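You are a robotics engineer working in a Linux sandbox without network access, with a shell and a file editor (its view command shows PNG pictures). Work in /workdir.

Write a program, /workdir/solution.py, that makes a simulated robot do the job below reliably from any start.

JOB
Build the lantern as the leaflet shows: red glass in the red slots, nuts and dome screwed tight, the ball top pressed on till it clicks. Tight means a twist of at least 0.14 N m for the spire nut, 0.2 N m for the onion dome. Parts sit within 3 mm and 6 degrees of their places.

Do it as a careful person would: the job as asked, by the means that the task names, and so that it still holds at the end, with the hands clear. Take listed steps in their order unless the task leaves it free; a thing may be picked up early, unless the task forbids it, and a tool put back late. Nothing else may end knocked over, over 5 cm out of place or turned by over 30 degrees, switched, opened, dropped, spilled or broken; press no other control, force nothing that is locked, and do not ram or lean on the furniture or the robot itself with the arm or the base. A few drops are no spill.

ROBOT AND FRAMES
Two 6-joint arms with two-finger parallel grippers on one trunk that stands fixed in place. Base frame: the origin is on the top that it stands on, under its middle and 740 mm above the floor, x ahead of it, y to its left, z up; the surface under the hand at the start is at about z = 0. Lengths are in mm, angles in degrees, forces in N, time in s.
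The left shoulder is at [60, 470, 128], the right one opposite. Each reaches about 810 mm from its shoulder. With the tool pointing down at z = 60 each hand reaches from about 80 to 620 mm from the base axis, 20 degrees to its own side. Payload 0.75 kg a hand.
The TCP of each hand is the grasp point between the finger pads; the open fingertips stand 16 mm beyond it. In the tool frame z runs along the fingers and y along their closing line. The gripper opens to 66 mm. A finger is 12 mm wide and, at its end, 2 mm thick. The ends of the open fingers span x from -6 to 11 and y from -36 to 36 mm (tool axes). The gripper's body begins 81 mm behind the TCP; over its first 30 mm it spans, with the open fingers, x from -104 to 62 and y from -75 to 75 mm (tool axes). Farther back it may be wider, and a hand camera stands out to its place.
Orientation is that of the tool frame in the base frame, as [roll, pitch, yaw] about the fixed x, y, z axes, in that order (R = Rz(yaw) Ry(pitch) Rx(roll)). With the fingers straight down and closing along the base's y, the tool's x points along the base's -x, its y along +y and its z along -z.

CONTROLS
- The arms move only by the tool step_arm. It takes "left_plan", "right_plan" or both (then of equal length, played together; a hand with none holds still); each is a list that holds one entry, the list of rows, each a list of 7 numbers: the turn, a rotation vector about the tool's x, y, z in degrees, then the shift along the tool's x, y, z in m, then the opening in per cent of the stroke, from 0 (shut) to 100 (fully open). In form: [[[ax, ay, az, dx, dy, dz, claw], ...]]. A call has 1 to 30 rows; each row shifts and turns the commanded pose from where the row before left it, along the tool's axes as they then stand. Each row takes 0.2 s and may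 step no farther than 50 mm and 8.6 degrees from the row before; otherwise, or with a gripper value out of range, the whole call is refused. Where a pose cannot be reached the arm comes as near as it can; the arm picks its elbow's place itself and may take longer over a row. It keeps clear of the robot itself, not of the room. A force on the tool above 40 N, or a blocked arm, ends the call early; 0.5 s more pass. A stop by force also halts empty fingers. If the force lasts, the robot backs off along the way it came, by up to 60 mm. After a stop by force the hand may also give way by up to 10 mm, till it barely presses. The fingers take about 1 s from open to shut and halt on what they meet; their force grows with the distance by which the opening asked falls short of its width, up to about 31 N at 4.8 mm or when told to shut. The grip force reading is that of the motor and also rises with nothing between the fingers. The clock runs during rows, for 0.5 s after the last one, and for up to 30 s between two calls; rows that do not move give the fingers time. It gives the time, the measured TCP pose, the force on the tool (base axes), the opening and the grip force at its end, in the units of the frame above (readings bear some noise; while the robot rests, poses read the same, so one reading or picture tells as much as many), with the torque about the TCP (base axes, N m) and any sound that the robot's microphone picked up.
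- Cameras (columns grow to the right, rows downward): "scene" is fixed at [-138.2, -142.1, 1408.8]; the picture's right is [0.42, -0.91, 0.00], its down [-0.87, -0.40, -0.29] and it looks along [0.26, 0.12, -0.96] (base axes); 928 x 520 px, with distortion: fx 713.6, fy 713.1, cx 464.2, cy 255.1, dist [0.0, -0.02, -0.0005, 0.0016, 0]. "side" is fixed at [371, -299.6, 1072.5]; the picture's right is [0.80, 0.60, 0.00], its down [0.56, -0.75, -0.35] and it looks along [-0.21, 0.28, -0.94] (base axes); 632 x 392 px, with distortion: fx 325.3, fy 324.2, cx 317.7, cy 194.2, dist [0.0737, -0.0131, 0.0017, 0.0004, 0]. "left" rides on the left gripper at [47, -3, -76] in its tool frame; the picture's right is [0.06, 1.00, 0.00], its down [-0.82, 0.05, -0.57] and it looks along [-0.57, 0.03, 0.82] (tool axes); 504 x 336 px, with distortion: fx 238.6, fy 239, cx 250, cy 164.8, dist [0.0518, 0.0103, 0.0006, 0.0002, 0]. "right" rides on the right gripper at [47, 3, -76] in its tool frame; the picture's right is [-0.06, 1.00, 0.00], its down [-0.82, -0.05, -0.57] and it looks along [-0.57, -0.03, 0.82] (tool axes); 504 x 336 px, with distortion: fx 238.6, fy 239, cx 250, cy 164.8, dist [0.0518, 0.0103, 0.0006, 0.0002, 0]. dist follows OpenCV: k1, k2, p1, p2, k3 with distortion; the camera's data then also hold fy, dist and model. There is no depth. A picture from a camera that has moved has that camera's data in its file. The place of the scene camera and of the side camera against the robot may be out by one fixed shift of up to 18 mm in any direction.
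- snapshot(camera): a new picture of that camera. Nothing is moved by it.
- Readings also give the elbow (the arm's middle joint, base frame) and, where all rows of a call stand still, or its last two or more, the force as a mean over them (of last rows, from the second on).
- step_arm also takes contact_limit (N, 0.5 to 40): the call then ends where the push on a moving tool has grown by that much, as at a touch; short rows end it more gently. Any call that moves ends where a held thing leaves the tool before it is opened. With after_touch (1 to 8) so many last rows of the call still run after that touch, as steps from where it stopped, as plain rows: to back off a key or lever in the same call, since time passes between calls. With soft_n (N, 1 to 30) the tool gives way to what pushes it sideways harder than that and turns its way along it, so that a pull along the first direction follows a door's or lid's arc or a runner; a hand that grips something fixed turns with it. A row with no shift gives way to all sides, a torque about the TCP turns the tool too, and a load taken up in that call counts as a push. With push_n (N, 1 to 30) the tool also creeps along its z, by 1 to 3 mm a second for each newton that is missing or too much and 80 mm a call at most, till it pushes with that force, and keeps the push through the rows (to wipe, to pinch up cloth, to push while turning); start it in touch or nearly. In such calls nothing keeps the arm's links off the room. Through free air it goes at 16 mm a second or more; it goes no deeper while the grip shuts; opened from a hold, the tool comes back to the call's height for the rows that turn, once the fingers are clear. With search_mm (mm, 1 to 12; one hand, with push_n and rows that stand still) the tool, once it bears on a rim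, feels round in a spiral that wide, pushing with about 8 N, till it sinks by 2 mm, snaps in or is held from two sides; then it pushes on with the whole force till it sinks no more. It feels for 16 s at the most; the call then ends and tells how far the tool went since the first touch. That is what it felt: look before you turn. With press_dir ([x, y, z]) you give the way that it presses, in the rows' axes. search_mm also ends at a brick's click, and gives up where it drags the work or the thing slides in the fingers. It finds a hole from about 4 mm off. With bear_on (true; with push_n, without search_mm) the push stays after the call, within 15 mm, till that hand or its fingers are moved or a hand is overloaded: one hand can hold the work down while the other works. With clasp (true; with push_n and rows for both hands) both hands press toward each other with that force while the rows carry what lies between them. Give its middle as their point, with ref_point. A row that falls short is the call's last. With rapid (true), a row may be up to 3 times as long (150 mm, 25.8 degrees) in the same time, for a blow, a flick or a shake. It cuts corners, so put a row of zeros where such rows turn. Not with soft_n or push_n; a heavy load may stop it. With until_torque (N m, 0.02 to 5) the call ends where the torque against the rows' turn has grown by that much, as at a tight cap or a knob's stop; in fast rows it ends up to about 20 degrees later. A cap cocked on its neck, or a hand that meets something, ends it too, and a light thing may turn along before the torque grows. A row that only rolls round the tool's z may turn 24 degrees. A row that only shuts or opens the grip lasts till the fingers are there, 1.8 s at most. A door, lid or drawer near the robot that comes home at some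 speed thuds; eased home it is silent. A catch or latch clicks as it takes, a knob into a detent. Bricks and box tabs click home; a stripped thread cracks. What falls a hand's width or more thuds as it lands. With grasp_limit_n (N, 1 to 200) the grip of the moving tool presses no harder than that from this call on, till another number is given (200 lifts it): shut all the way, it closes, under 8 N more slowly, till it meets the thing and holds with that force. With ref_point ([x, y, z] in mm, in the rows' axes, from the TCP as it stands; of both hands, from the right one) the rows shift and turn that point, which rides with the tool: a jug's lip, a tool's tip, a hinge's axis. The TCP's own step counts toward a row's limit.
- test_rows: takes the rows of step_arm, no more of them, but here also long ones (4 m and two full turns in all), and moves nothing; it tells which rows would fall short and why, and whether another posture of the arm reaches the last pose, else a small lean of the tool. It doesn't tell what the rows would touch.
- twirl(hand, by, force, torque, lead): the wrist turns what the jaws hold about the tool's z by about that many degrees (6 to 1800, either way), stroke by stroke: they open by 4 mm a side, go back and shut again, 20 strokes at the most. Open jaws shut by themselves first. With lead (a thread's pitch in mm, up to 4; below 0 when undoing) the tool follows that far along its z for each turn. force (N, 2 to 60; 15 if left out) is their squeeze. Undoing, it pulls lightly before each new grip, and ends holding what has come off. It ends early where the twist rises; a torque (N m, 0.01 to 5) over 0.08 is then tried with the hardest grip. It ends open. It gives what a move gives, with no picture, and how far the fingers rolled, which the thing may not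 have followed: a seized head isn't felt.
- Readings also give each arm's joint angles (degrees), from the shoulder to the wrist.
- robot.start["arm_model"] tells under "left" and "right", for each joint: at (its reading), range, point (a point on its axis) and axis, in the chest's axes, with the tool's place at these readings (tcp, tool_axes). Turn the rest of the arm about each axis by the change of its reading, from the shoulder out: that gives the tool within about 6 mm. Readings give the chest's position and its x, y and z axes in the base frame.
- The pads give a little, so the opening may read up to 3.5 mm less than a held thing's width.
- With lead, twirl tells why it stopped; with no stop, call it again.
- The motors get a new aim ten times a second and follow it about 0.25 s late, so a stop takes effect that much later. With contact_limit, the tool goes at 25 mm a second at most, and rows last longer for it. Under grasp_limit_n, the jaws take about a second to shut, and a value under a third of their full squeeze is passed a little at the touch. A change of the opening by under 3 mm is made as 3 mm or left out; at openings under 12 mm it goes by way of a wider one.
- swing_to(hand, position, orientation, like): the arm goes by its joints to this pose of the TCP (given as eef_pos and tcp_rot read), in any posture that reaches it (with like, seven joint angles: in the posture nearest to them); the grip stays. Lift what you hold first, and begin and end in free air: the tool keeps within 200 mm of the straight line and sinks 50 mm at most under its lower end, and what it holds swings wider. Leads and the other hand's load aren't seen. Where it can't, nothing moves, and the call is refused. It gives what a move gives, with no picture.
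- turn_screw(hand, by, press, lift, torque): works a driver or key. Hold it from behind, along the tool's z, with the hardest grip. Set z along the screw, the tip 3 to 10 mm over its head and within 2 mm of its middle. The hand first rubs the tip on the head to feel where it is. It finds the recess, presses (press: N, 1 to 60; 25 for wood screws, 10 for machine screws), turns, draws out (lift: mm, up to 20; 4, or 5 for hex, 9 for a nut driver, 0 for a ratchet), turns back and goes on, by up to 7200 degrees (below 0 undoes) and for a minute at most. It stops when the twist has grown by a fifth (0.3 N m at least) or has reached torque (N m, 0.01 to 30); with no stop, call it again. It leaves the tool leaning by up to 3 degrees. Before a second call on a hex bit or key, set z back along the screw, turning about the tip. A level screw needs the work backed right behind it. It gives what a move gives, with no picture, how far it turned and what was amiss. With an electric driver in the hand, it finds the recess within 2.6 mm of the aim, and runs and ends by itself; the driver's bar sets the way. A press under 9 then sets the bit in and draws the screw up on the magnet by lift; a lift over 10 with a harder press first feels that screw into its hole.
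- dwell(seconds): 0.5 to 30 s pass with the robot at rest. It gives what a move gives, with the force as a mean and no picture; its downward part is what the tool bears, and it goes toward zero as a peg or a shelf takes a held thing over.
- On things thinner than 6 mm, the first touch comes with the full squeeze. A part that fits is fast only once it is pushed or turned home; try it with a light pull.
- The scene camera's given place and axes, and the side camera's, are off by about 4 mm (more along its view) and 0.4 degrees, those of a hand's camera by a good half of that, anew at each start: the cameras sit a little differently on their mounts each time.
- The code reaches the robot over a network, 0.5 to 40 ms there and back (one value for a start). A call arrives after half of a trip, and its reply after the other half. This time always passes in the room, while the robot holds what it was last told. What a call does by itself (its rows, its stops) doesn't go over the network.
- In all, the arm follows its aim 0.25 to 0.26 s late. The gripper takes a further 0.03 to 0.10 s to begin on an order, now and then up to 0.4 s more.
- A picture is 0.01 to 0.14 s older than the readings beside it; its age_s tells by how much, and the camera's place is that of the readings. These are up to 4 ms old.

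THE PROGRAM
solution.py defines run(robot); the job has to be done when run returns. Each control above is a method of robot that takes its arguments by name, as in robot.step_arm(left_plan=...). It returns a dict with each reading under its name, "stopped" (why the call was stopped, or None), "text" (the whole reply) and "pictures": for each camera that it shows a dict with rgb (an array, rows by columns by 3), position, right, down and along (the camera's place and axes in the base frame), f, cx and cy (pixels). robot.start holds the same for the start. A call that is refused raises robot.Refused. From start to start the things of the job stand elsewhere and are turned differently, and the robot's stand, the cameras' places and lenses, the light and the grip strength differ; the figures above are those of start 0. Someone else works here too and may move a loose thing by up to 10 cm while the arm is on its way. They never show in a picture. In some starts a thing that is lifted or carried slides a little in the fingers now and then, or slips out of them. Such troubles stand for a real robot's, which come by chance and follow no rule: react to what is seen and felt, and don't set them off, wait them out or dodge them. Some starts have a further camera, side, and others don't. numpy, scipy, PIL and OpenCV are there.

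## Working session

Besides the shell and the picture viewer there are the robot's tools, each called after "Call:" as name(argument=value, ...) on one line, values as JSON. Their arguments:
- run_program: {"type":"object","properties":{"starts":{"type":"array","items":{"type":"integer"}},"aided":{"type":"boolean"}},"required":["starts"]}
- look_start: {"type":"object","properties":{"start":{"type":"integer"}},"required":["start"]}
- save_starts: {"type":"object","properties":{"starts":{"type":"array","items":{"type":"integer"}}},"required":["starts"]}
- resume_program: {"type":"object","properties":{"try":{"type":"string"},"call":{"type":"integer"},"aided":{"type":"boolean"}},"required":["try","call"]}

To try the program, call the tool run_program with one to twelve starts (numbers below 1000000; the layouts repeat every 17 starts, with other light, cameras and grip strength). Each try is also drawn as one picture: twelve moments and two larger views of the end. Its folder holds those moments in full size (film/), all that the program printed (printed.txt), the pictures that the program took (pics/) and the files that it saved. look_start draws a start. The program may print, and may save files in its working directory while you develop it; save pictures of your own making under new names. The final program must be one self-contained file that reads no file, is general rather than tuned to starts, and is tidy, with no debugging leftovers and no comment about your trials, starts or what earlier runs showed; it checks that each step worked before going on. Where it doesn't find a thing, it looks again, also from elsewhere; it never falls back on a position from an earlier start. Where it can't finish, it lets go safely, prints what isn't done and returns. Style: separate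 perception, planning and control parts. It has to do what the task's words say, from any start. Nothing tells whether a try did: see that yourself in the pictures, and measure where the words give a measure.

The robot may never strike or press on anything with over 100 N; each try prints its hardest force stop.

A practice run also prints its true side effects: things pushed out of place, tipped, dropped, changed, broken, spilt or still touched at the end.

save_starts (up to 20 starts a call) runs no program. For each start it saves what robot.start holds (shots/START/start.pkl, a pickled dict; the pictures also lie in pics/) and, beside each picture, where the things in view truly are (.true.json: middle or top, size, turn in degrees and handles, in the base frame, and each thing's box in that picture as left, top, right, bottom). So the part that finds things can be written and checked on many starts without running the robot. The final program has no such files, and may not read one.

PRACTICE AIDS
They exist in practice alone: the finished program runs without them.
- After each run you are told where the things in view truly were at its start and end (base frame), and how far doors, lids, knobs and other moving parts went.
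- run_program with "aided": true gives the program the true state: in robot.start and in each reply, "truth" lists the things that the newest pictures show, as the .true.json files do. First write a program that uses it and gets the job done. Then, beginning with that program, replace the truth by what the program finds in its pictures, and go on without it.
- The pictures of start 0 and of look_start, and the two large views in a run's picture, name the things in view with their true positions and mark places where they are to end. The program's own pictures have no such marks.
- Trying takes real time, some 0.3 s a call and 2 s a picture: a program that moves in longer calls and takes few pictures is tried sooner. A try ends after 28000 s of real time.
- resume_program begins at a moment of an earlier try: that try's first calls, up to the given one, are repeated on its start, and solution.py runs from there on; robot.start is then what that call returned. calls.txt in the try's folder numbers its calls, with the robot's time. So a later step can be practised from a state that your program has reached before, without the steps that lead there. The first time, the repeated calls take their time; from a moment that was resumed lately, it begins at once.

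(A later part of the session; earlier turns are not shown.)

```bash
cd /workdir && cat src/c_tracker.py src/d_world.py
```

```text
# ======================================================================================
# Perception: fitting shapes to pictures
# ======================================================================================

class Picture:
    """A camera picture with its lens model, its table mask and its edge maps."""

    def __init__(self, data):
        self.rgb = np.asarray(data["rgb"], np.uint8)
        self.height, self.width = self.rgb.shape[:2]
        self.focal = np.array([data["f"], data.get("fy", data["f"])])
        self.middle = np.array([data["cx"], data["cy"]])
        self.dist = np.array(data.get("dist", [0] * 5), float)
        blueness, _, light = self.colours()
        level = max(np.median(blueness[blueness > 0.06]), 0.09) if np.any(blueness > 0.06) else 0.15
        self.table = np.clip((blueness / level - 0.25) / 0.45, 0, 1).astype(np.float32)
        table_light = np.median(light[self.table > 0.7]) if np.any(self.table > 0.7) else 80
        self.robot = (self.table < 0.5) & (blueness > -0.06) & (light < 0.8 * table_light)

    def colours(self):
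        """Maps of how blue, how red and how light the picture is."""
        red, green, blue = np.moveaxis(cv2.GaussianBlur(self.rgb.astype(np.float32), (0, 0), 0.8), 2, 0)
        total = red + green + blue + 20
        return (blue - red) / total, (red - 2 * green + blue) / total, total / 3

    @lru_cache(maxsize=3)
    def gradient(self):
        smooth = cv2.GaussianBlur(self.rgb.astype(np.float32), (0, 0), 0.6)
        return np.dstack([cv2.Scharr(smooth, -1, 1, 0), cv2.Scharr(smooth, -1, 0, 1)]) / 32

    def project(self, points):
        x, y = (points[:, :2] / np.maximum(points[:, 2:], 1)).T
        k1, k2, p1, p2, _ = self.dist
        r2 = x * x + y * y
        scale = 1 + np.minimum(r2, 3) * (k1 + k2 * np.minimum(r2, 3))
        return np.c_[x * scale + 2 * p1 * x * y + p2 * (r2 + 2 * x * x),
                     y * scale + 2 * p2 * x * y + p1 * (r2 + 2 * y * y)] * self.focal + self.middle

    def rays(self, pixels):
        """The directions of the pixels, with a depth of 1."""
        pixels = np.asarray(pixels, float).reshape(-1, 2)
        rays = np.c_[(pixels - self.middle) / self.focal, np.ones(len(pixels))]
        for _ in range(6):
            rays[:, :2] += 0.85 * (pixels - self.project(rays)) / self.focal
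        return rays

    def inside(self, pixels, margin=3):
        return np.all((pixels >= margin) & (pixels <= (self.width - 1 - margin, self.height - 1 - margin)), axis=-1)

    @lru_cache(maxsize=8)
    def edge_map(self, blur=0.0):
        """Per pixel: the edge strength with its doubled direction (2), and the table mask's slope (2)."""
        if blur:
            return cv2.GaussianBlur(self.edge_map(), (0, 0), blur) * np.float32(np.hypot(1, blur))
        gx, gy = self.gradient()[..., :3], self.gradient()[..., 3:]
        a, b = np.einsum("ijk,ijk->ij", gx - gy, gx + gy), 2 * np.einsum("ijk,ijk->ij", gx, gy)
        strength = np.sqrt(np.hypot(a, b)) + 1e-3
        gain = 1 / (strength * (strength + 14))
        return np.dstack([a * gain, b * gain, cv2.Scharr(self.table, -1, 1, 0) / 16, cv2.Scharr(self.table, -1, 0, 1) / 16])


def sample(image, pixels):
    """Bilinear values of an image at a 2-D array of pixels."""
    pixels = pixels.astype(np.float32)
    return cv2.remap(image, pixels[..., 0], pixels[..., 1], cv2.INTER_LINEAR)


def covered(others, ends, reach=1.0, shrink=0.0):
    """Which rays from the camera to the ends meet one of the (shape, pose in the camera) pairs."""
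    result = np.zeros(len(ends), bool)
    for shape, T in others:
        back = inverse(T)
        result |= shape.hit(back[:3, 3], carry(back, ends), reach, shrink)
    return result


class Outline:
    """The visible edge points of a shape at a pose in the camera, and how they move with a twist of it."""

    def __init__(self, picture, shape, T, others, spacing=3.0):
        self.picture = picture
        eye = inverse(T)[:3, 3]
        rows = shape.edge_samples(eye, spacing / picture.focal[0])
        points = carry(T, rows[:, :3])
        keep = (points[:, 2] > 20) & picture.inside(picture.project(points))
        rows, points = rows[keep], points[keep]
        keep = ~shape.hit(eye, rows[:, :3], 0.997, 0.25) & ~covered(others, points, 0.99, -0.6)
        rows, points = rows[keep], points[keep]
        self.local, self.weight = rows[:, :3], rows[:, 10]
        self.pixels = picture.project(points)
        along = unit(picture.project(points + 0.1 * rows[:, 3:6] @ T[:3, :3].T) - self.pixels)
        out = picture.project(points + 0.1 * rows[:, 6:9] @ T[:3, :3].T) - self.pixels
        normals = along[:, ::-1] * (1, -1)
        self.normals = normals * np.where(np.sum(normals * out, axis=1) < 0, -1, 1)[:, None]
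        beside = picture.rays(self.pixels + 2.5 * self.normals)
        self.on_table = (rows[:, 9] > 0) & ~covered([(shape, T)] + others, beside, 2000)
        self.motion = np.stack([(picture.project(carry(T @ from_twist(step), self.local)) - self.pixels) / 0.01
                                for step in 0.01 * np.eye(6)], axis=2)

    def scores(self, twists, blur):
        """How well the edge points lie on edges of the picture after each of the twists."""
        pick = slice(None, None, max(1, len(self.local) // 250))
        pixels = self.pixels[pick] + np.tensordot(twists, self.motion[pick], (1, 2))
        nx, ny = self.normals[pick].T
        table = 1.5 * self.on_table[pick]
        wanted = np.c_[nx * nx - ny * ny, 2 * nx * ny, nx * table, ny * table] * self.weight[pick, None]
        found = sample(self.picture.edge_map(blur), pixels)
        return found.reshape(len(twists), -1) @ wanted.ravel().astype(np.float32) / self.weight[pick].sum()

    def candidates(self, reach=4.0, step=0.5):
        """For each point, the offsets along its normal at which the picture has an edge, and their strengths."""
        offsets = np.arange(-reach - step, reach + 1.5 * step, step)
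        along = self.normals[:, None, ::-1] * (1, -1)
        pixels = self.pixels[:, None] + offsets[None, :, None] * self.normals[:, None]
        gradient = sum(sample(self.picture.gradient(), pixels + k * along) for k in (-1, 0, 1)) / 3
        across, lengthwise = [np.linalg.norm(gradient[..., :3] * d[..., :1] + gradient[..., 3:] * d[..., 1:], axis=2)
                              for d in (self.normals[:, None], along)]
        left, middle, right = across[:, :-2], across[:, 1:-1], across[:, 2:]
        peak = (middle >= left) & (middle > right)
        places = offsets[1:-1] + step * np.clip((left - right) / (2 * (left + right - 2 * middle) - 1e-6), -0.5, 0.5)
        strength = np.maximum(middle - lengthwise[:, 1:-1] - 2, 0)
        strength = strength / (strength + 10)
        outer, inner = [sample(self.picture.table, pixels[:, 1:-1] + k * self.normals[:, None]) for k in (2, -1.5)]
        strength *= np.where(self.on_table[:, None], 0.35 + 1.3 * np.clip(outer - inner, 0, 1), 1)
        return places, strength * peak


class Fit:
    """A shape's pose in the camera, the information that the picture gave on it, and how well it matches."""

    def __init__(self, T, information, match, count, cost):
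        self.T, self.information, self.match, self.count, self.cost = T, information, match, count, cost


def rough_twists(outline, covariance, rng, keep=3):
    """The twists, drawn from the covariance and then bred, that bring the outline best onto edges."""
    root = np.linalg.cholesky(covariance)
    spread = np.sqrt(np.mean(np.sum((outline.motion @ root) ** 2, axis=(1, 2))))
    blur = next(b for b in (1.0, 2.0, 4.0) if spread < 3 * b or b == 4.0)
    draws, step = 1.3 * rng.standard_normal((2000 if spread > 2 else 300, 6)), 0.45
    draws[0] = 0
    while True:
        for _ in range(2):
            merit = outline.scores(draws @ root.T, blur) - 0.004 * np.sum(draws ** 2, axis=1)
            best = draws[np.argsort(-merit)[:25]]
            draws = np.vstack([best, np.repeat(best, 20, axis=0) + step * rng.standard_normal((500, 6))])
            step *= 0.7
        if blur == 1.0:
            break
        blur /= 2
    chosen = []
    for twist in best @ root.T:
        if all(np.abs(outline.motion @ (twist - other)).mean() > 0.8 for other in chosen):
            chosen.append(twist)
    return chosen[:keep]


def refine(picture, shape, expected, covariance, others, twist):
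    """Pulls the outline onto the nearest edges, starting at expected @ twist."""
    stiffness = np.linalg.inv(covariance)
    for widths in ((2.0, 1.5, 1.2, 1.0), (1.0, 0.8, 0.7, 0.7)):
        outline = Outline(picture, shape, expected @ from_twist(twist), others)
        count = len(outline.local)
        if count < 8:
            return None
        places, strengths = outline.candidates()
        slopes = np.einsum("ni,nij->nj", outline.normals, outline.motion)
        trust = outline.weight * min(1.0, (30 / count) ** 0.7) / 0.5 ** 2
        change = np.zeros(6)
        for width in widths:
            shares = strengths * np.exp(-0.5 * ((places - (slopes @ change)[:, None]) / width) ** 2)
            support = shares.sum(axis=1)
            targets = np.sum(shares * places, axis=1) / (support + 1e-9)
            weights = trust * support / (support + 0.2)
            information = slopes.T @ (slopes * weights[:, None])
            change = np.linalg.solve(information + stiffness, slopes.T @ (weights * targets) - stiffness @ twist)
        twist = to_twist(from_twist(twist) @ from_twist(change))
    match = np.average(np.minimum(shares.max(axis=1) / 0.5, 1), weights=outline.weight)
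    return Fit(expected @ from_twist(twist), information, match, count, twist @ stiffness @ twist)


def locate(picture, shape, expected, covariance, others):
    """Fits a shape near its expected pose in the camera; the covariance is that of a twist in its own axes."""
    covariance = covariance + 1e-4 * np.eye(6)
    outline = Outline(picture, shape, expected, others)
    if len(outline.local) < 8:
        return None
    starts = rough_twists(outline, covariance, np.random.default_rng(0))
    fits = [refine(picture, shape, expected, covariance, others, twist) for twist in starts]
    return max((f for f in fits if f), key=lambda f: f.match - 0.003 * f.cost, default=None)


# ======================================================================================
# Perception: the estimate of the arms' errors and of where the things are
# ======================================================================================

class Kinematics:
    """One arm. Its joints: heading, upper arm and forearm from upright, forearm roll, wrist bend, hand roll."""

    def __init__(self, start, side):
        model = start["arm_model"][side]
        shoulder, elbow, wrist = np.array(model["point"], float)[[1, 3, 5]]
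        self.shoulder = shoulder + start["chest position"]
        self.upper, self.fore = np.linalg.norm(elbow - shoulder), np.linalg.norm(wrist - elbow)
        self.hand = np.linalg.norm(model["tcp"] - wrist)

    def frames(self, q):
        """The poses of the elbow, the wrist and the tool."""
        elbow = pose(self.shoulder) @ turn(2, q[0]) @ turn(1, q[1]) @ pose((0, 0, self.upper)) @ turn(1, q[2])
        wrist = elbow @ pose((0, 0, self.fore)) @ turn(2, q[3]) @ turn(1, q[4])
        return elbow, wrist, wrist @ turn(2, q[5]) @ pose((0, 0, self.hand))

    def elbow_back(self, q):
        """The corner of the upper arm, which stands out behind the elbow."""
        return carry(pose(self.shoulder) @ turn(2, q[0]) @ turn(1, q[1]), (-59, 0, self.upper - 12))

    def forward(self, q):
        return self.frames(q)[2]

    def joints(self, T):
        """The joints for a tool pose, elbow up; None where it is out of reach."""
        d = T[:3, 3] - self.hand * T[:3, 2] - self.shoulder
        length, a, b = np.linalg.norm(d), self.upper, self.fore
        if not abs(a - b) + 1 < length < a + b:
            return None
        slope = np.arctan2(np.hypot(d[0], d[1]), d[2]) / RAD
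        upper = slope - np.arccos((a * a + length ** 2 - b * b) / (2 * a * length)) / RAD
        fore = slope + np.arccos((b * b + length ** 2 - a * a) / (2 * b * length)) / RAD
        M = (turn(2, heading(d)) @ turn(1, fore))[:3, :3].T @ T[:3, :3]
        return np.array([heading(d), upper, fore - upper, heading(M[:2, 2]),
                         np.arccos(np.clip(M[2, 2], -1, 1)) / RAD, heading((-M[2, 0], M[2, 1]))])

    @staticmethod
    def sag(q):
        """Numbers that grow with the weight on the shoulder, the elbow and the wrist."""
        upper, fore, hand = np.sin(np.cumsum(q[[1, 2, 4]]) * RAD)
        return np.array([0.7 * upper + 0.4 * fore + 0.1 * hand, 0.4 * fore + 0.1 * hand, 0.1 * hand])


class Thing:
    """A part, or a hand's camera. Its pose in its parent (a Thing, a Hand or None) is rest @ twist."""

    def __init__(self, kind, index):
        self.kind, self.index = kind, index
        self.parent, self.rest, self.place = None, np.eye(4), None
        self.lost, self.fitted, self.grip = kind is not None, False, kind and kind.grip


class Hand:
    """What is known of one hand: its readings, and where its errors lie in the state.

    The errors are the joints' offsets, their sag under weight, and what is left over in the present posture.
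    """

    OFFSETS, SAGS, LEFT_OVER = (0.6, 0.8, 0.8, 1.2, 1.5, 3.0), (0.4, 0.5, 1.5), (0.04, 0.05, 0.05, 0.08, 0.08, 0.08)

    def __init__(self, start, side, index):
        self.side, self.index = side, index
        self.kinematics = Kinematics(start, side)
        self.camera, self.lost, self.failed_grasps = None, False, []
        self.read(start)

    def read(self, reply):
        rotation = Rotation.from_euler("xyz", reply[self.side + "_tcp_rot"], degrees=True).as_matrix()
        self.reading = pose(reply[self.side + "_eef_pos"], rotation)
        self.q = self.kinematics.joints(self.reading)
        self.width = reply[self.side + "_gripper_width"]


class View:
    """A hand's picture, with the joints and the openings of both hands at the time."""

    def __init__(self, hands, hand, data):
        self.hand, self.picture = hand, Picture(data)
        self.widths, self.joints = {h: h.width for h in hands}, {h: h.q for h in hands}
        self.joints[hand] = hand.kinematics.joints(camera_pose(data) @ inverse(hand.camera.rest))


def camera_pose(data):
    return pose(data["position"], Rotation.from_matrix(np.array([data["right"], data["down"], data["along"]]).T).as_matrix())


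class World:
    """A Kalman filter over the joints' errors, the cameras' mounts and the poses of the things."""

    VIEW_NOISE = np.array([0.2, 0.2, 0.3, 0.07, 0.07, 0.07])

    def __init__(self, start):
        self.x, self.P = np.zeros(0), np.zeros((0, 0))
        self.things, self.hands = [], {}
        self.far_wall, self.right_wall = 680.0, -570.0
        for side in ("left", "right"):
            hand = self.hands[side] = Hand(start, side, self.grow(Hand.OFFSETS + Hand.SAGS + Hand.LEFT_OVER))
            axes = Rotation.from_matrix(np.array(start["arm_model"][side]["tool_axes"]).T).as_matrix()
            hand.camera = Thing(None, self.grow([1.6, 1.8, 3, 0.2, 0.2, 0.2]))
            hand.camera.parent = hand
            hand.camera.rest = inverse(pose(hand.reading[:3, 3], axes)) @ camera_pose(start["pictures"][side])
        self.fixtures = [(POLE, np.eye(4))] + [(ARM_FOOT, planar(*h.kinematics.shoulder[:2])) for h in self.hands.values()]

    def copy(self):
        """A world to try out further things in."""
        trial = copy.copy(self)
        trial.x, trial.P, trial.things = self.x.copy(), self.P.copy(), list(self.things)
        return trial

    def grow(self, sigmas):
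        n = len(self.x)
        self.x = np.r_[self.x, np.zeros(len(sigmas))]
        self.P = np.pad(self.P, (0, len(sigmas)))
        self.P[n:, n:] = np.diag(np.square(sigmas))
        return np.arange(n, len(self.x))

    def add(self, kind):
        """A thing whose place is not known yet."""
        self.things.append(Thing(kind, self.grow(np.zeros(6))))
        return self.things[-1]

    def present(self, without=()):
        """The things whose places are known."""
        return [t for t in self.things if t not in without and not any(node.lost for node in lineage(t))]

    def floor(self):
        """The height that empty hands keep while a long part may stand anywhere."""
        return OVER_LONG_PARTS if any(t.kind.is_long for t in set(self.things) - set(self.present())) else 0.0

    def children(self, parent):
        return [t for t in self.things if t.parent is parent and not t.lost]

    def assembly(self, thing):
        """The shape of a thing together with all that stands on it."""
        children = self.children(thing)
        if not children:
            return thing.kind.shape
        return Shape(thing.kind.shape.solids + [s.moved(t.rest) for t in children for s in t.kind.shape.solids])

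    def put(self, thing, parent, rest, sigmas):
        """Gives a thing a new parent and pose in it, and forgets what was known of its old one."""
        thing.parent, thing.rest, thing.place, thing.lost = parent, rest, None, False
        self.x[thing.index] = self.P[thing.index] = self.P[:, thing.index] = 0
        self.loosen(thing, sigmas)

    def reverse(self, thing):
        """Swaps the ends of a part that looks the same from both."""
        flip = pose(2 * thing.kind.shape.centre) @ turn(0, 180)
        thing.rest = thing.rest @ from_twist(self.x[thing.index]) @ flip
        self.x[thing.index] = 0
        self.P[thing.index] = adjoint(flip) @ self.P[thing.index]
        self.P[:, thing.index] = self.P[:, thing.index] @ adjoint(flip).T

    def change_posture(self, hand):
        """Forgets those errors of an arm that held only where it was."""
        index = hand.index[-6:]
        self.x[index] = self.P[index] = self.P[:, index] = 0
        self.P[index, index] = np.square(Hand.LEFT_OVER)

    def lose(self, thing):
        """Notes that a thing is no longer where it was; tells where that was."""
        T = self.pose(thing)
        self.put(thing, None, T, np.zeros(6))
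        thing.lost = True
        return carry(T, thing.kind.shape.centre)

    def loosen(self, thing, sigmas):
        """Allows for a thing having moved by about this twist."""
        sigmas = np.asarray(sigmas, float)
        self.P[np.ix_(thing.index, thing.index)] += np.diag(sigmas ** 2) if sigmas.ndim == 1 else sigmas

    def joint_errors(self, hand, q, x=None):
        errors = (self.x if x is None else x)[hand.index]
        sag = errors[6:9] * hand.kinematics.sag(q)
        return errors[:6] + (0, sag[0], sag[1], 0, sag[2], 0) + errors[9:]

    def pose(self, node, view=None, x=None):
        """The true pose of a thing or a tool, now or at the time of a view."""
        x = self.x if x is None else x
        if node is None:
            return np.eye(4)
        if isinstance(node, Hand):
            q = view.joints[node] if view else node.q
            return node.kinematics.forward(q + self.joint_errors(node, q, x))
        return self.pose(node.parent, view, x) @ node.rest @ from_twist(x[node.index])

    def relative(self, thing, frame, view=None, x=None):
        return inverse(self.pose(frame, view, x)) @ self.pose(thing, view, x)

    def slopes(self, thing, frame, view=None):
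        """How a thing's pose in a frame twists with the state."""
        back = inverse(self.relative(thing, frame, view))
        H = np.zeros((6, len(self.x)))
        for node in lineage(thing) ^ lineage(frame):
            for i in node.index:
                x = self.x.copy()
                x[i] += 0.01
                H[:, i] = to_twist(back @ self.relative(thing, frame, view, x)) / 0.01
        return H

    def spread(self, thing, frame, point=(0, 0, 0)):
        """The standard error of a point of a thing as seen from a frame, in mm."""
        H = self.slopes(thing, frame)
        H = H[:3] + np.cross(H[3:].T * RAD, point).T
        return np.sqrt(np.linalg.eigvalsh(H @ self.P @ H.T).max())

    def solids(self, view=None, without=(), but=None):
        """Pairs of shape and pose for the robot's fixed parts, all things, and the hands but one."""
        pairs = self.fixtures + [(t.kind.shape, self.pose(t, view)) for t in self.present(without)]
        for hand in self.hands.values():
            if hand is not but:
                pairs += self.fingers(hand, view) + [(HAND_BODY, self.pose(hand, view))]
        return pairs

    def fingers(self, hand, view=None):
        width = view.widths[hand] if view else hand.width
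        return [(shape, self.pose(hand, view) @ pose((0, side * width / 2, 0))) for side, shape in FINGERS.items()]

    def in_view(self, view, without=()):
        """Pairs of shape and pose in the camera, for all that a view may show."""
        back = inverse(self.pose(view.hand.camera, view))
        return [(shape, back @ T) for shape, T in self.fingers(view.hand, view) + self.solids(view, without, view.hand)]

    def shows(self, view, thing):
        """Whether a good part of a thing's edges should be seen in a view."""
        T = self.relative(thing, view.hand.camera, view)
        return len(Outline(view.picture, thing.kind.shape, T, self.in_view(view, [thing])).local) > 80

    def fit(self, view, thing, spread=0.0):
        """Fits a thing to a view; spread is the covariance of a move that it may have made."""
        H = self.slopes(thing, view.hand.camera, view)
        covariance = H @ self.P @ H.T + np.diag(self.VIEW_NOISE ** 2) + spread
        return locate(view.picture, thing.kind.shape, self.relative(thing, view.hand.camera, view), covariance,
                      self.in_view(view, [thing]))

    def absorb(self, view, thing, fit):
        """Updates the state with a fit."""
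        H = self.slopes(thing, view.hand.camera, view)
        noise = np.diag(self.VIEW_NOISE ** 2)
        prior = H @ self.P @ H.T + noise + 1e-4 * np.eye(6)
        stiffness = np.linalg.inv(prior)
        gain = self.P @ H.T @ stiffness
        self.x = self.x + gain @ to_twist(inverse(self.relative(thing, view.hand.camera, view)) @ fit.T)
        self.P = self.P - gain @ (prior - np.linalg.inv(stiffness + fit.information)) @ gain.T
        self.P = (self.P + self.P.T) / 2


def lineage(node):
    return set() if node is None else {node} | lineage(getattr(node, "parent", None))


def level_spread(T, shift, yaw, height=0.3, lean=0.2):
    """The covariance of a thing at T that may lie elsewhere on a level surface."""
    R = np.kron(np.eye(2), T[:3, :3])
    return R.T @ np.diag(np.square([shift, shift, height, lean, lean, yaw])) @ R
```

```bash
cd /workdir && cat src/e_search.py
```

```text
# ======================================================================================
# Perception: searching the table, and telling colours and holes
# ======================================================================================

TABLE_AREA = np.array([(-20.0, -560.0), (780.0, 550.0)])


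def is_big(shape):
    return shape.radius > 80


def resting_poses(kind):
    """The ways in which a thing can rest on the table: its pose over the origin, and the yaws that differ."""
    step = np.clip(400 / kind.shape.radius, 2, 15)
    yaws = np.arange(-20, 21, 2) if kind is LEAFLET else np.arange(0, kind.period or 1, step)
    poses = [(np.eye(4), yaws)]
    if kind.lying:
        lying = pose((0, 0, kind.lying)) @ turn(1, 90) @ turn(2, 90 * (kind is PANEL)) @ pose(-kind.shape.centre)
        poses.append((lying, np.arange(0, 360, 15)))
    return poses


class Survey:
    """Maps of where some views show something other than the table and the things known on it."""

    def __init__(self, world, views, area, cell):
        self.cell, self.layers = cell, {}
        self.grid = np.dstack(np.meshgrid(*[np.arange(low, high, cell) for low, high in np.transpose(area)]))
        self.sources = []
        for view in views:
            picture = view.picture
            pixels = np.dstack(np.meshgrid(np.arange(1, picture.width, 3), np.arange(1, picture.height, 3)))
            hidden = covered(world.in_view(view), picture.rays(pixels), 2000, -2).reshape(pixels.shape[:2])
            hidden = cv2.resize(hidden.astype(np.float32), (picture.width, picture.height)) > 0.2
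            seen = ~hidden & ~picture.robot
            self.sources.append((picture, inverse(world.pose(view.hand.camera, view)),
                                 (255 * np.dstack([(1 - picture.table) * seen, seen])).astype(np.uint8)))

    def layer(self, z):
        """How occupied the cells look at this height, and how surely some view shows each of them free."""
        if z not in self.layers:
            points = np.c_[self.grid.reshape(-1, 2), np.full(self.grid[..., 0].size, z)]
            total, free = np.zeros(self.grid.shape, np.float32), np.zeros(self.grid.shape[:2], np.float32)
            for picture, back, evidence in self.sources:
                local = carry(back, points)
                pixels = np.where(local[:, 2:] > 30, np.clip(picture.project(local), -9, 2000), -9)
                found = sample(evidence, pixels.reshape(self.grid.shape)) / np.float32(255)
                total += found
                free = np.maximum(free, found[..., 1] - found[..., 0])
            self.layers[z] = total[..., 0] / np.maximum(total[..., 1], 1) * (1 - free / 2), np.where(total[..., 1] < 0.5, 0.6, free)
        return self.layers[z]

    def search(self, shape, rest, yaws):
        """For each cell, the best score of the shape resting there, and the yaw that gives it."""
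        cloud = carry(rest, shape.cloud)
        slack = 7 if is_big(shape) else 3
        half = int((np.linalg.norm(cloud[:, :2], axis=1).max() + slack + 9) / self.cell) + 1
        flat = np.dstack(np.meshgrid(*[np.arange(-half, half + 1) * self.cell] * 2))
        heights = [3.0] if is_big(shape) else [float(round(share * cloud[:, 2].max())) for share in (0.1, 0.35, 0.6, 0.85)]
        sections = [shape.contains(carry(inverse(rest), np.c_[flat.reshape(-1, 2), np.full(flat[..., 0].size, z)]))
                    .reshape(flat.shape[:2]).astype(np.float32) for z in heights]
        gap = cv2.distanceTransform((sum(sections) == 0).astype(np.uint8), cv2.DIST_L2, 5) * self.cell
        ring = ((gap > slack) & (gap < slack + 8)).astype(np.float32)
        weights = np.sqrt([section.sum() for section in sections])

        def response(image, template, yaw):
            turned = cv2.warpAffine(template, cv2.getRotationMatrix2D((half, half), -float(yaw), 1), template.shape)
            return cv2.filter2D(image.astype(np.float32), -1, turned / turned.sum(), borderType=cv2.BORDER_CONSTANT)

        scores = np.array([sum(w * response(self.layer(z)[0], section, yaw) for z, section, w in zip(heights, sections, weights) if w)
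                           * response(self.layer(heights[0])[1], ring, yaw) for yaw in yaws]) / weights.sum()
        return scores.max(axis=0), yaws[scores.argmax(axis=0)]

    def candidates(self, kind, shape, count=1, around=None):
        """The best places for a thing, as pairs of score and pose, for each way of resting."""
        found = []
        for rest, yaws in resting_poses(kind):
            scores, best_yaws = self.search(shape, rest, yaws)
            if around is not None:
                scores *= np.linalg.norm(self.grid - around[:2], axis=2) < 25
            for _ in range(count):
                cell = np.unravel_index(scores.argmax(), scores.shape)
                found.append((scores[cell], planar(*self.grid[cell], best_yaws[cell]) @ rest))
                scores[np.linalg.norm(self.grid - self.grid[cell], axis=2) < 0.8 * shape.radius + 10] = 0
        return sorted(found, key=lambda pair: -pair[0])

    def patches(self):
        """The middles of the small occupied patches, each with a score for how well it stands alone."""
        occupied, free = self.layer(8.0)
        mask = cv2.morphologyEx((occupied > 0.5).astype(np.uint8), cv2.MORPH_OPEN, np.ones((3, 3)))
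        count, labels = cv2.connectedComponents(mask)
        found = []
        for patch in (labels == k for k in range(1, count)):
            size = patch.sum() * self.cell ** 2
            if 70 < size < 9000:
                gap = cv2.distanceTransform((~patch).astype(np.uint8), cv2.DIST_L2, 5) * self.cell
                alone = np.where(mask, 0, free)[(gap > 3) & (gap < 12)].mean()
                found.append((occupied[patch].mean() * alone * min(size / 150, 1), np.r_[self.grid[patch].mean(axis=0), 10]))
        return found


class Hunt:
    """A search for a long part that may lie or lean anyhow, by what some views show beside the known things.

    The part counts as a ribbon along its axis: a panel's is flat, a column's faces the camera.
    A guess is a row of its middle, its axis and its direction across.
    """

    INSIDE = np.array(list(itertools.product(np.linspace(-0.9, 0.9, 7), (-0.7, 0, 0.7))))
    SIDES = np.array([[(u, side) for u in np.linspace(-0.9, 0.9, 7)] for side in (-1, 1)])
    ENDS = np.array([[(end, v) for v in (-0.7, 0, 0.7)] for end in (-1, 1)])

    def __init__(self, world, views, kind, area):
        self.kind, self.area, self.rng = kind, np.array(area), np.random.default_rng(0)
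        self.half = np.array([kind.shape.centre[2], kind.shape.high[0] if kind is PANEL else 6.5])
        self.survey, self.sources = Survey(world, views, area, 4), []
        self.solids = [(shape, inverse(T)) for shape, T in world.solids()]
        table = within_walls(world, TABLE_AREA)
        for view, (picture, back, evidence) in zip(views, self.survey.sources):
            eye = inverse(back)[:3, 3]
            rays = picture.rays(np.dstack(np.meshgrid(np.arange(picture.width), np.arange(picture.height)))) @ back[:3, :3]
            ground = eye[:2] + rays[:, :2] * eye[2] / np.maximum(-rays[:, 2:], 1e-3)
            on_table = np.all((ground > table[0]) & (ground < table[1]), axis=1).reshape(evidence.shape[:2])
            stuff = ((2.0 * evidence[..., 0] - evidence[..., 1]) * on_table / 255).astype(np.float32)
            self.sources.append((picture, back, eye, stuff, self.new_edges(picture, world.in_view(view))))

    @staticmethod
    def new_edges(picture, known):
        """The picture's edge map without the edges of the known shapes, for several blurs."""
        mask = np.zeros((picture.height, picture.width), np.float32)
        for k, (shape, T) in enumerate(known):
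            x, y = Outline(picture, shape, T, known[:k] + known[k + 1:], 2.0).pixels.round().astype(int).T
            mask[y, x] = 1
        edges = picture.edge_map()[..., :2] * (1 - cv2.dilate(mask, np.ones((5, 5))))[..., None]
        return {blur: cv2.GaussianBlur(edges, (0, 0), blur) * np.float32(np.hypot(1, blur)) for blur in (1.0, 2.0, 4.0)}

    def is_inside(self, guesses):
        """Which of the guesses have their axis run through a known solid."""
        points = (guesses[:, :1] + np.linspace(-0.8, 0.8, 5)[:, None] * self.half[0] * guesses[:, 1:2]).reshape(-1, 3)
        inside = np.zeros(len(points), bool)
        for shape, back in self.solids:
            local = carry(back, points)
            near = np.all((local > shape.low) & (local < shape.high), axis=1)
            inside[near] |= shape.contains(local[near])
        return inside.reshape(len(guesses), -1).sum(axis=1) > 1

    def scores(self, guesses, blur):
        """The area, in mm^2, of unexplained stuff less that of bare table under each guess, and a bonus for its edges."""
        total = np.zeros(len(guesses))
        for picture, back, eye, stuff, edges in self.sources:
            sight = unit(guesses[:, 0] - eye)
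            spans = guesses[:, 1:] * self.half[:, None]
            if self.kind is COLUMN:
                spans[:, 1] = self.half[1] * unit(np.cross(guesses[:, 1], sight))

            def pixels(points):
                local = carry(back, guesses[:, :1] + points.reshape(-1, 2) @ spans).reshape(-1, 3)
                return np.clip(picture.project(local), -9, 2000).reshape(len(guesses), -1, 2)

            area = 4 * np.abs(np.sum(np.cross(spans[:, 0], spans[:, 1]) * sight, axis=1))
            total += area * sample(stuff, pixels(self.INSIDE)).mean(axis=1)
            for lines, span in ((self.SIDES, spans[:, 0]), (self.ENDS, spans[:, 1])):
                at = pixels(lines)
                found = sample(edges[blur], at).reshape(len(guesses), 2, -1, 2).mean(axis=2)
                tx, ty = np.moveaxis(unit(np.diff(at.reshape(len(guesses), 2, -1, 2)[:, :, [0, -1]], axis=2)[:, :, 0]), 2, 0)
                support = found[..., 0] * (ty * ty - tx * tx) - found[..., 1] * 2 * tx * ty
                total += 10 * np.linalg.norm(np.cross(span, sight), axis=1) * (support - 0.15).sum(axis=1)
        return np.where(self.is_inside(guesses), np.minimum(total, 0), total)

    def rested(self, guesses):
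        """The guesses with true axes, raised out of the table."""
        axes = unit(guesses[:, 1])
        across = unit(np.cross(np.cross(axes, guesses[:, 2]), axes))
        drop = np.abs(np.c_[axes[:, 2], across[:, 2] if self.kind is PANEL else np.hypot(*axes[:, :2].T)]) @ self.half
        return np.stack([np.c_[guesses[:, 0, :2], np.maximum(guesses[:, 0, 2], drop + 1.2)], axes, across], axis=1)

    def first_guesses(self, count):
        """Guesses through the cells that look occupied; half of them lie nearly flat."""
        heights, cells = np.array([3.0, 15, 30, 55, 80]), self.survey.grid.reshape(-1, 2)
        weights = np.concatenate([self.survey.layer(z)[0].ravel() for z in heights]).astype(float) ** 3 + 1e-3
        layer, cell = np.divmod(self.rng.choice(len(weights), count, p=weights / weights.sum()), len(cells))
        directions = self.rng.standard_normal((count, 2, 3))
        directions[::2, :, 2] *= 0.15
        guesses = self.rested(np.concatenate([np.c_[cells[cell], heights[layer]][:, None], directions], axis=1))
        guesses[:, 0] += np.einsum("ij,ijk->ik", self.rng.uniform(-1, 1, (count, 2)) * self.half, guesses[:, 1:])
        return self.rested(guesses)

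    def candidates(self):
        """Pairs of score and pose, the best first. Each of the better guesses is bred on by itself."""
        if not self.sources:
            return []
        guesses = self.first_guesses(20000)
        guesses = guesses[np.argsort(-self.scores(guesses, 4.0))[:96]]
        for step, blur, keep in ((9, 4.0, 96), (7, 4.0, 64), (6, 4.0, 48), (4, 2.0, 32), (3, 2.0, 32), (3, 2.0, 24),
                                 (2, 2.0, 16), (2, 1.0, 16), (1.4, 1.0, 12), (1, 1.0, 12), (0.7, 1.0, 12), (0.5, 1.0, 12)):
            brood = np.repeat(guesses[:keep, None], 4000 // keep, axis=1)
            brood[:, 1:] += step * self.rng.standard_normal(brood[:, 1:].shape) / np.r_[1.5, self.half][:, None]
            brood = self.rested(brood.reshape(-1, 3, 3))
            scores = self.scores(brood, blur).reshape(keep, -1)
            order = np.argsort(-scores.max(axis=1))
            guesses = brood.reshape(keep, -1, 3, 3)[order, scores.argmax(axis=1)[order]]
        found = []
        for score, (middle, axis, across) in zip(np.sort(-scores.max(axis=1)), guesses):
            across = across if self.kind is PANEL else unit(np.cross(np.cross(axis, (0, 1e-6, 1)), axis))
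            axis = axis if axis[2] > 0 else -axis
            T = pose(middle - self.half[0] * axis, np.array([across, np.cross(axis, across), axis]).T)
            if all(np.linalg.norm(middle - other[1]) > 6 or abs(axis @ other[2][:3, 2]) < 0.98 for other in found):
                found.append((-score / len(self.sources), middle, T))
        return [(score, T) for score, _, T in found]


def laid_flat(kind, T):
    """The pose of a long part that lies flat on the table, if T is near to one; else None."""
    spans = itertools.product((-22, 22) if kind is PANEL else (0,), (0,), (0, kind.shape.high[2]))
    if carry(T, list(spans))[:, 2].max() > kind.lying + 5:
        return None
    x, y, _ = carry(T, kind.shape.centre)
    return planar(x, y, heading(T[:, 2])) @ resting_poses(kind)[1][0]


def table_edges(world, views):
    """How far the table top reaches ahead and to the right; walls may stand there."""
    survey = Survey(world, views, ((150, -760), (860, -250)), 4)
    xs, ys = survey.grid[0, :, 0], survey.grid[:, 0, 1]
    free = survey.layer(0.0)[1] > 0.8
    far = xs[free[ys > -500].mean(axis=0) > 0.3]
    right = ys[free[:, (xs > 250) & (xs < 600)].mean(axis=1) > 0.3]
    return far.max(initial=world.far_wall), right.min(initial=world.right_wall)


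def within_walls(world, area):
    return np.clip(area, (TABLE_AREA[0, 0], world.right_wall + 15), (world.far_wall - 15, TABLE_AREA[1, 1]))


def overlap(world, view, shape, T, without=()):
    """How well a shape's silhouette at T agrees with what isn't table in a view, from 0 to 1; None if it's hidden."""
    picture, local = view.picture, inverse(world.pose(view.hand.camera, view)) @ T
    points = carry(local, shape.cloud)
    pixels = picture.project(points[points[:, 2] > 30])
    pixels = pixels[picture.inside(pixels)]
    if len(pixels) < 0.4 * len(points):
        return None
    halo = 8 * picture.focal[0] / np.linalg.norm(carry(local, shape.centre))
    step = max(1.0, np.ptp(pixels, axis=0).max() / 110)
    window = np.dstack(np.meshgrid(*[np.arange(low - halo, high + halo, step)
                                     for low, high in zip(pixels.min(axis=0), pixels.max(axis=0))]))
    rays, size = picture.rays(window), window.shape[:2]
    body = covered([(shape, local)], rays, 2000).reshape(size)
    seen = picture.inside(window, 0) & ~covered(world.in_view(view, without), rays, 2000, -2).reshape(size)
    if np.sum(body & seen) < 0.4 * body.sum() + 10:
        return None
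    near = cv2.distanceTransform((~body).astype(np.uint8), cv2.DIST_L2, 5) * step < halo
    best = 0.0
    for shift in itertools.product((-1.2, 0, 1.2), repeat=2):
        stuff = (1 - sample(picture.table, window + np.multiply(shift, step))) * seen
        best = max(best, np.sum(stuff * body) / (np.sum(body & seen) + np.sum(stuff * (near & ~body))))
    return best


def likeness(world, views, kind, T):
    """How well a thing, fitted near T, explains the views: its overlap plus the match of its edges; and its pose."""
    trial, scores = world.copy(), []
    thing = trial.add(kind)
    trial.put(thing, None, T, level_spread(T, 2, 10))
    for view in views:
        fit = trial.fit(view, thing)
        if fit:
            trial.absorb(view, thing, fit)
        share = overlap(trial, view, kind.shape, trial.pose(thing), [thing])
        scores += [] if share is None else [share + (fit.match if fit else 0)]
    return np.mean(scores or 0), trial.pose(thing)


def redness(world, views, thing, points):
    """The mean redness of those points of a thing that the views show."""
    values = [np.zeros(1)]
    for view in views:
        local = carry(world.relative(thing, view.hand.camera, view), points)
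        pixels = view.picture.project(local)
        seen = (local[:, 2] > 30) & view.picture.inside(pixels) & ~covered(world.in_view(view, [thing]), local, 0.98)
        values.append(sample(view.picture.colours()[1], np.clip(pixels, -9, 2000)[None])[0][seen])
    return np.concatenate(values).mean()


def red_slots(world, views, base):
    """The three red slots: those of odd or those of even number."""
    walls = list(itertools.product(np.arange(-15, 16, 5), (-3, 3), (6, 10)))
    even, odd = [redness(world, views, base, np.vstack([carry(slot_place(k), walls) for k in range(first, 6, 2)]))
                 for first in (0, 1)]
    trace("slots", even, odd)
    return [0, 2, 4] if even > odd else [1, 3, 5]


def red_panels(world, views, panels):
    """The three reddest panels."""
    face = list(itertools.product(np.arange(-10, 11, 5), (0,), np.arange(30, 76, 5)))
    trace("panels", np.array([redness(world, views, panel, face) for panel in panels]))
    return sorted(panels, key=lambda panel: -redness(world, views, panel, face))[:3]


def sixth_turn_gain(world, views, thing):
    """How much better the base or the roof matches the views when it is turned by a sixth of a turn."""
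    gain, tight = 0.0, np.diag([0.5, 0.5, 0.5, 0.2, 0.2, 0.3]) ** 2
    for view in views:
        T, others = world.relative(thing, view.hand.camera, view), world.in_view(view, [thing])
        fits = [refine(view.picture, thing.kind.shape, T @ turn(2, angle), tight, others, np.zeros(6)) for angle in (0, 60)]
        gain += fits[1].match - fits[0].match if all(fits) else 0
    return gain
```

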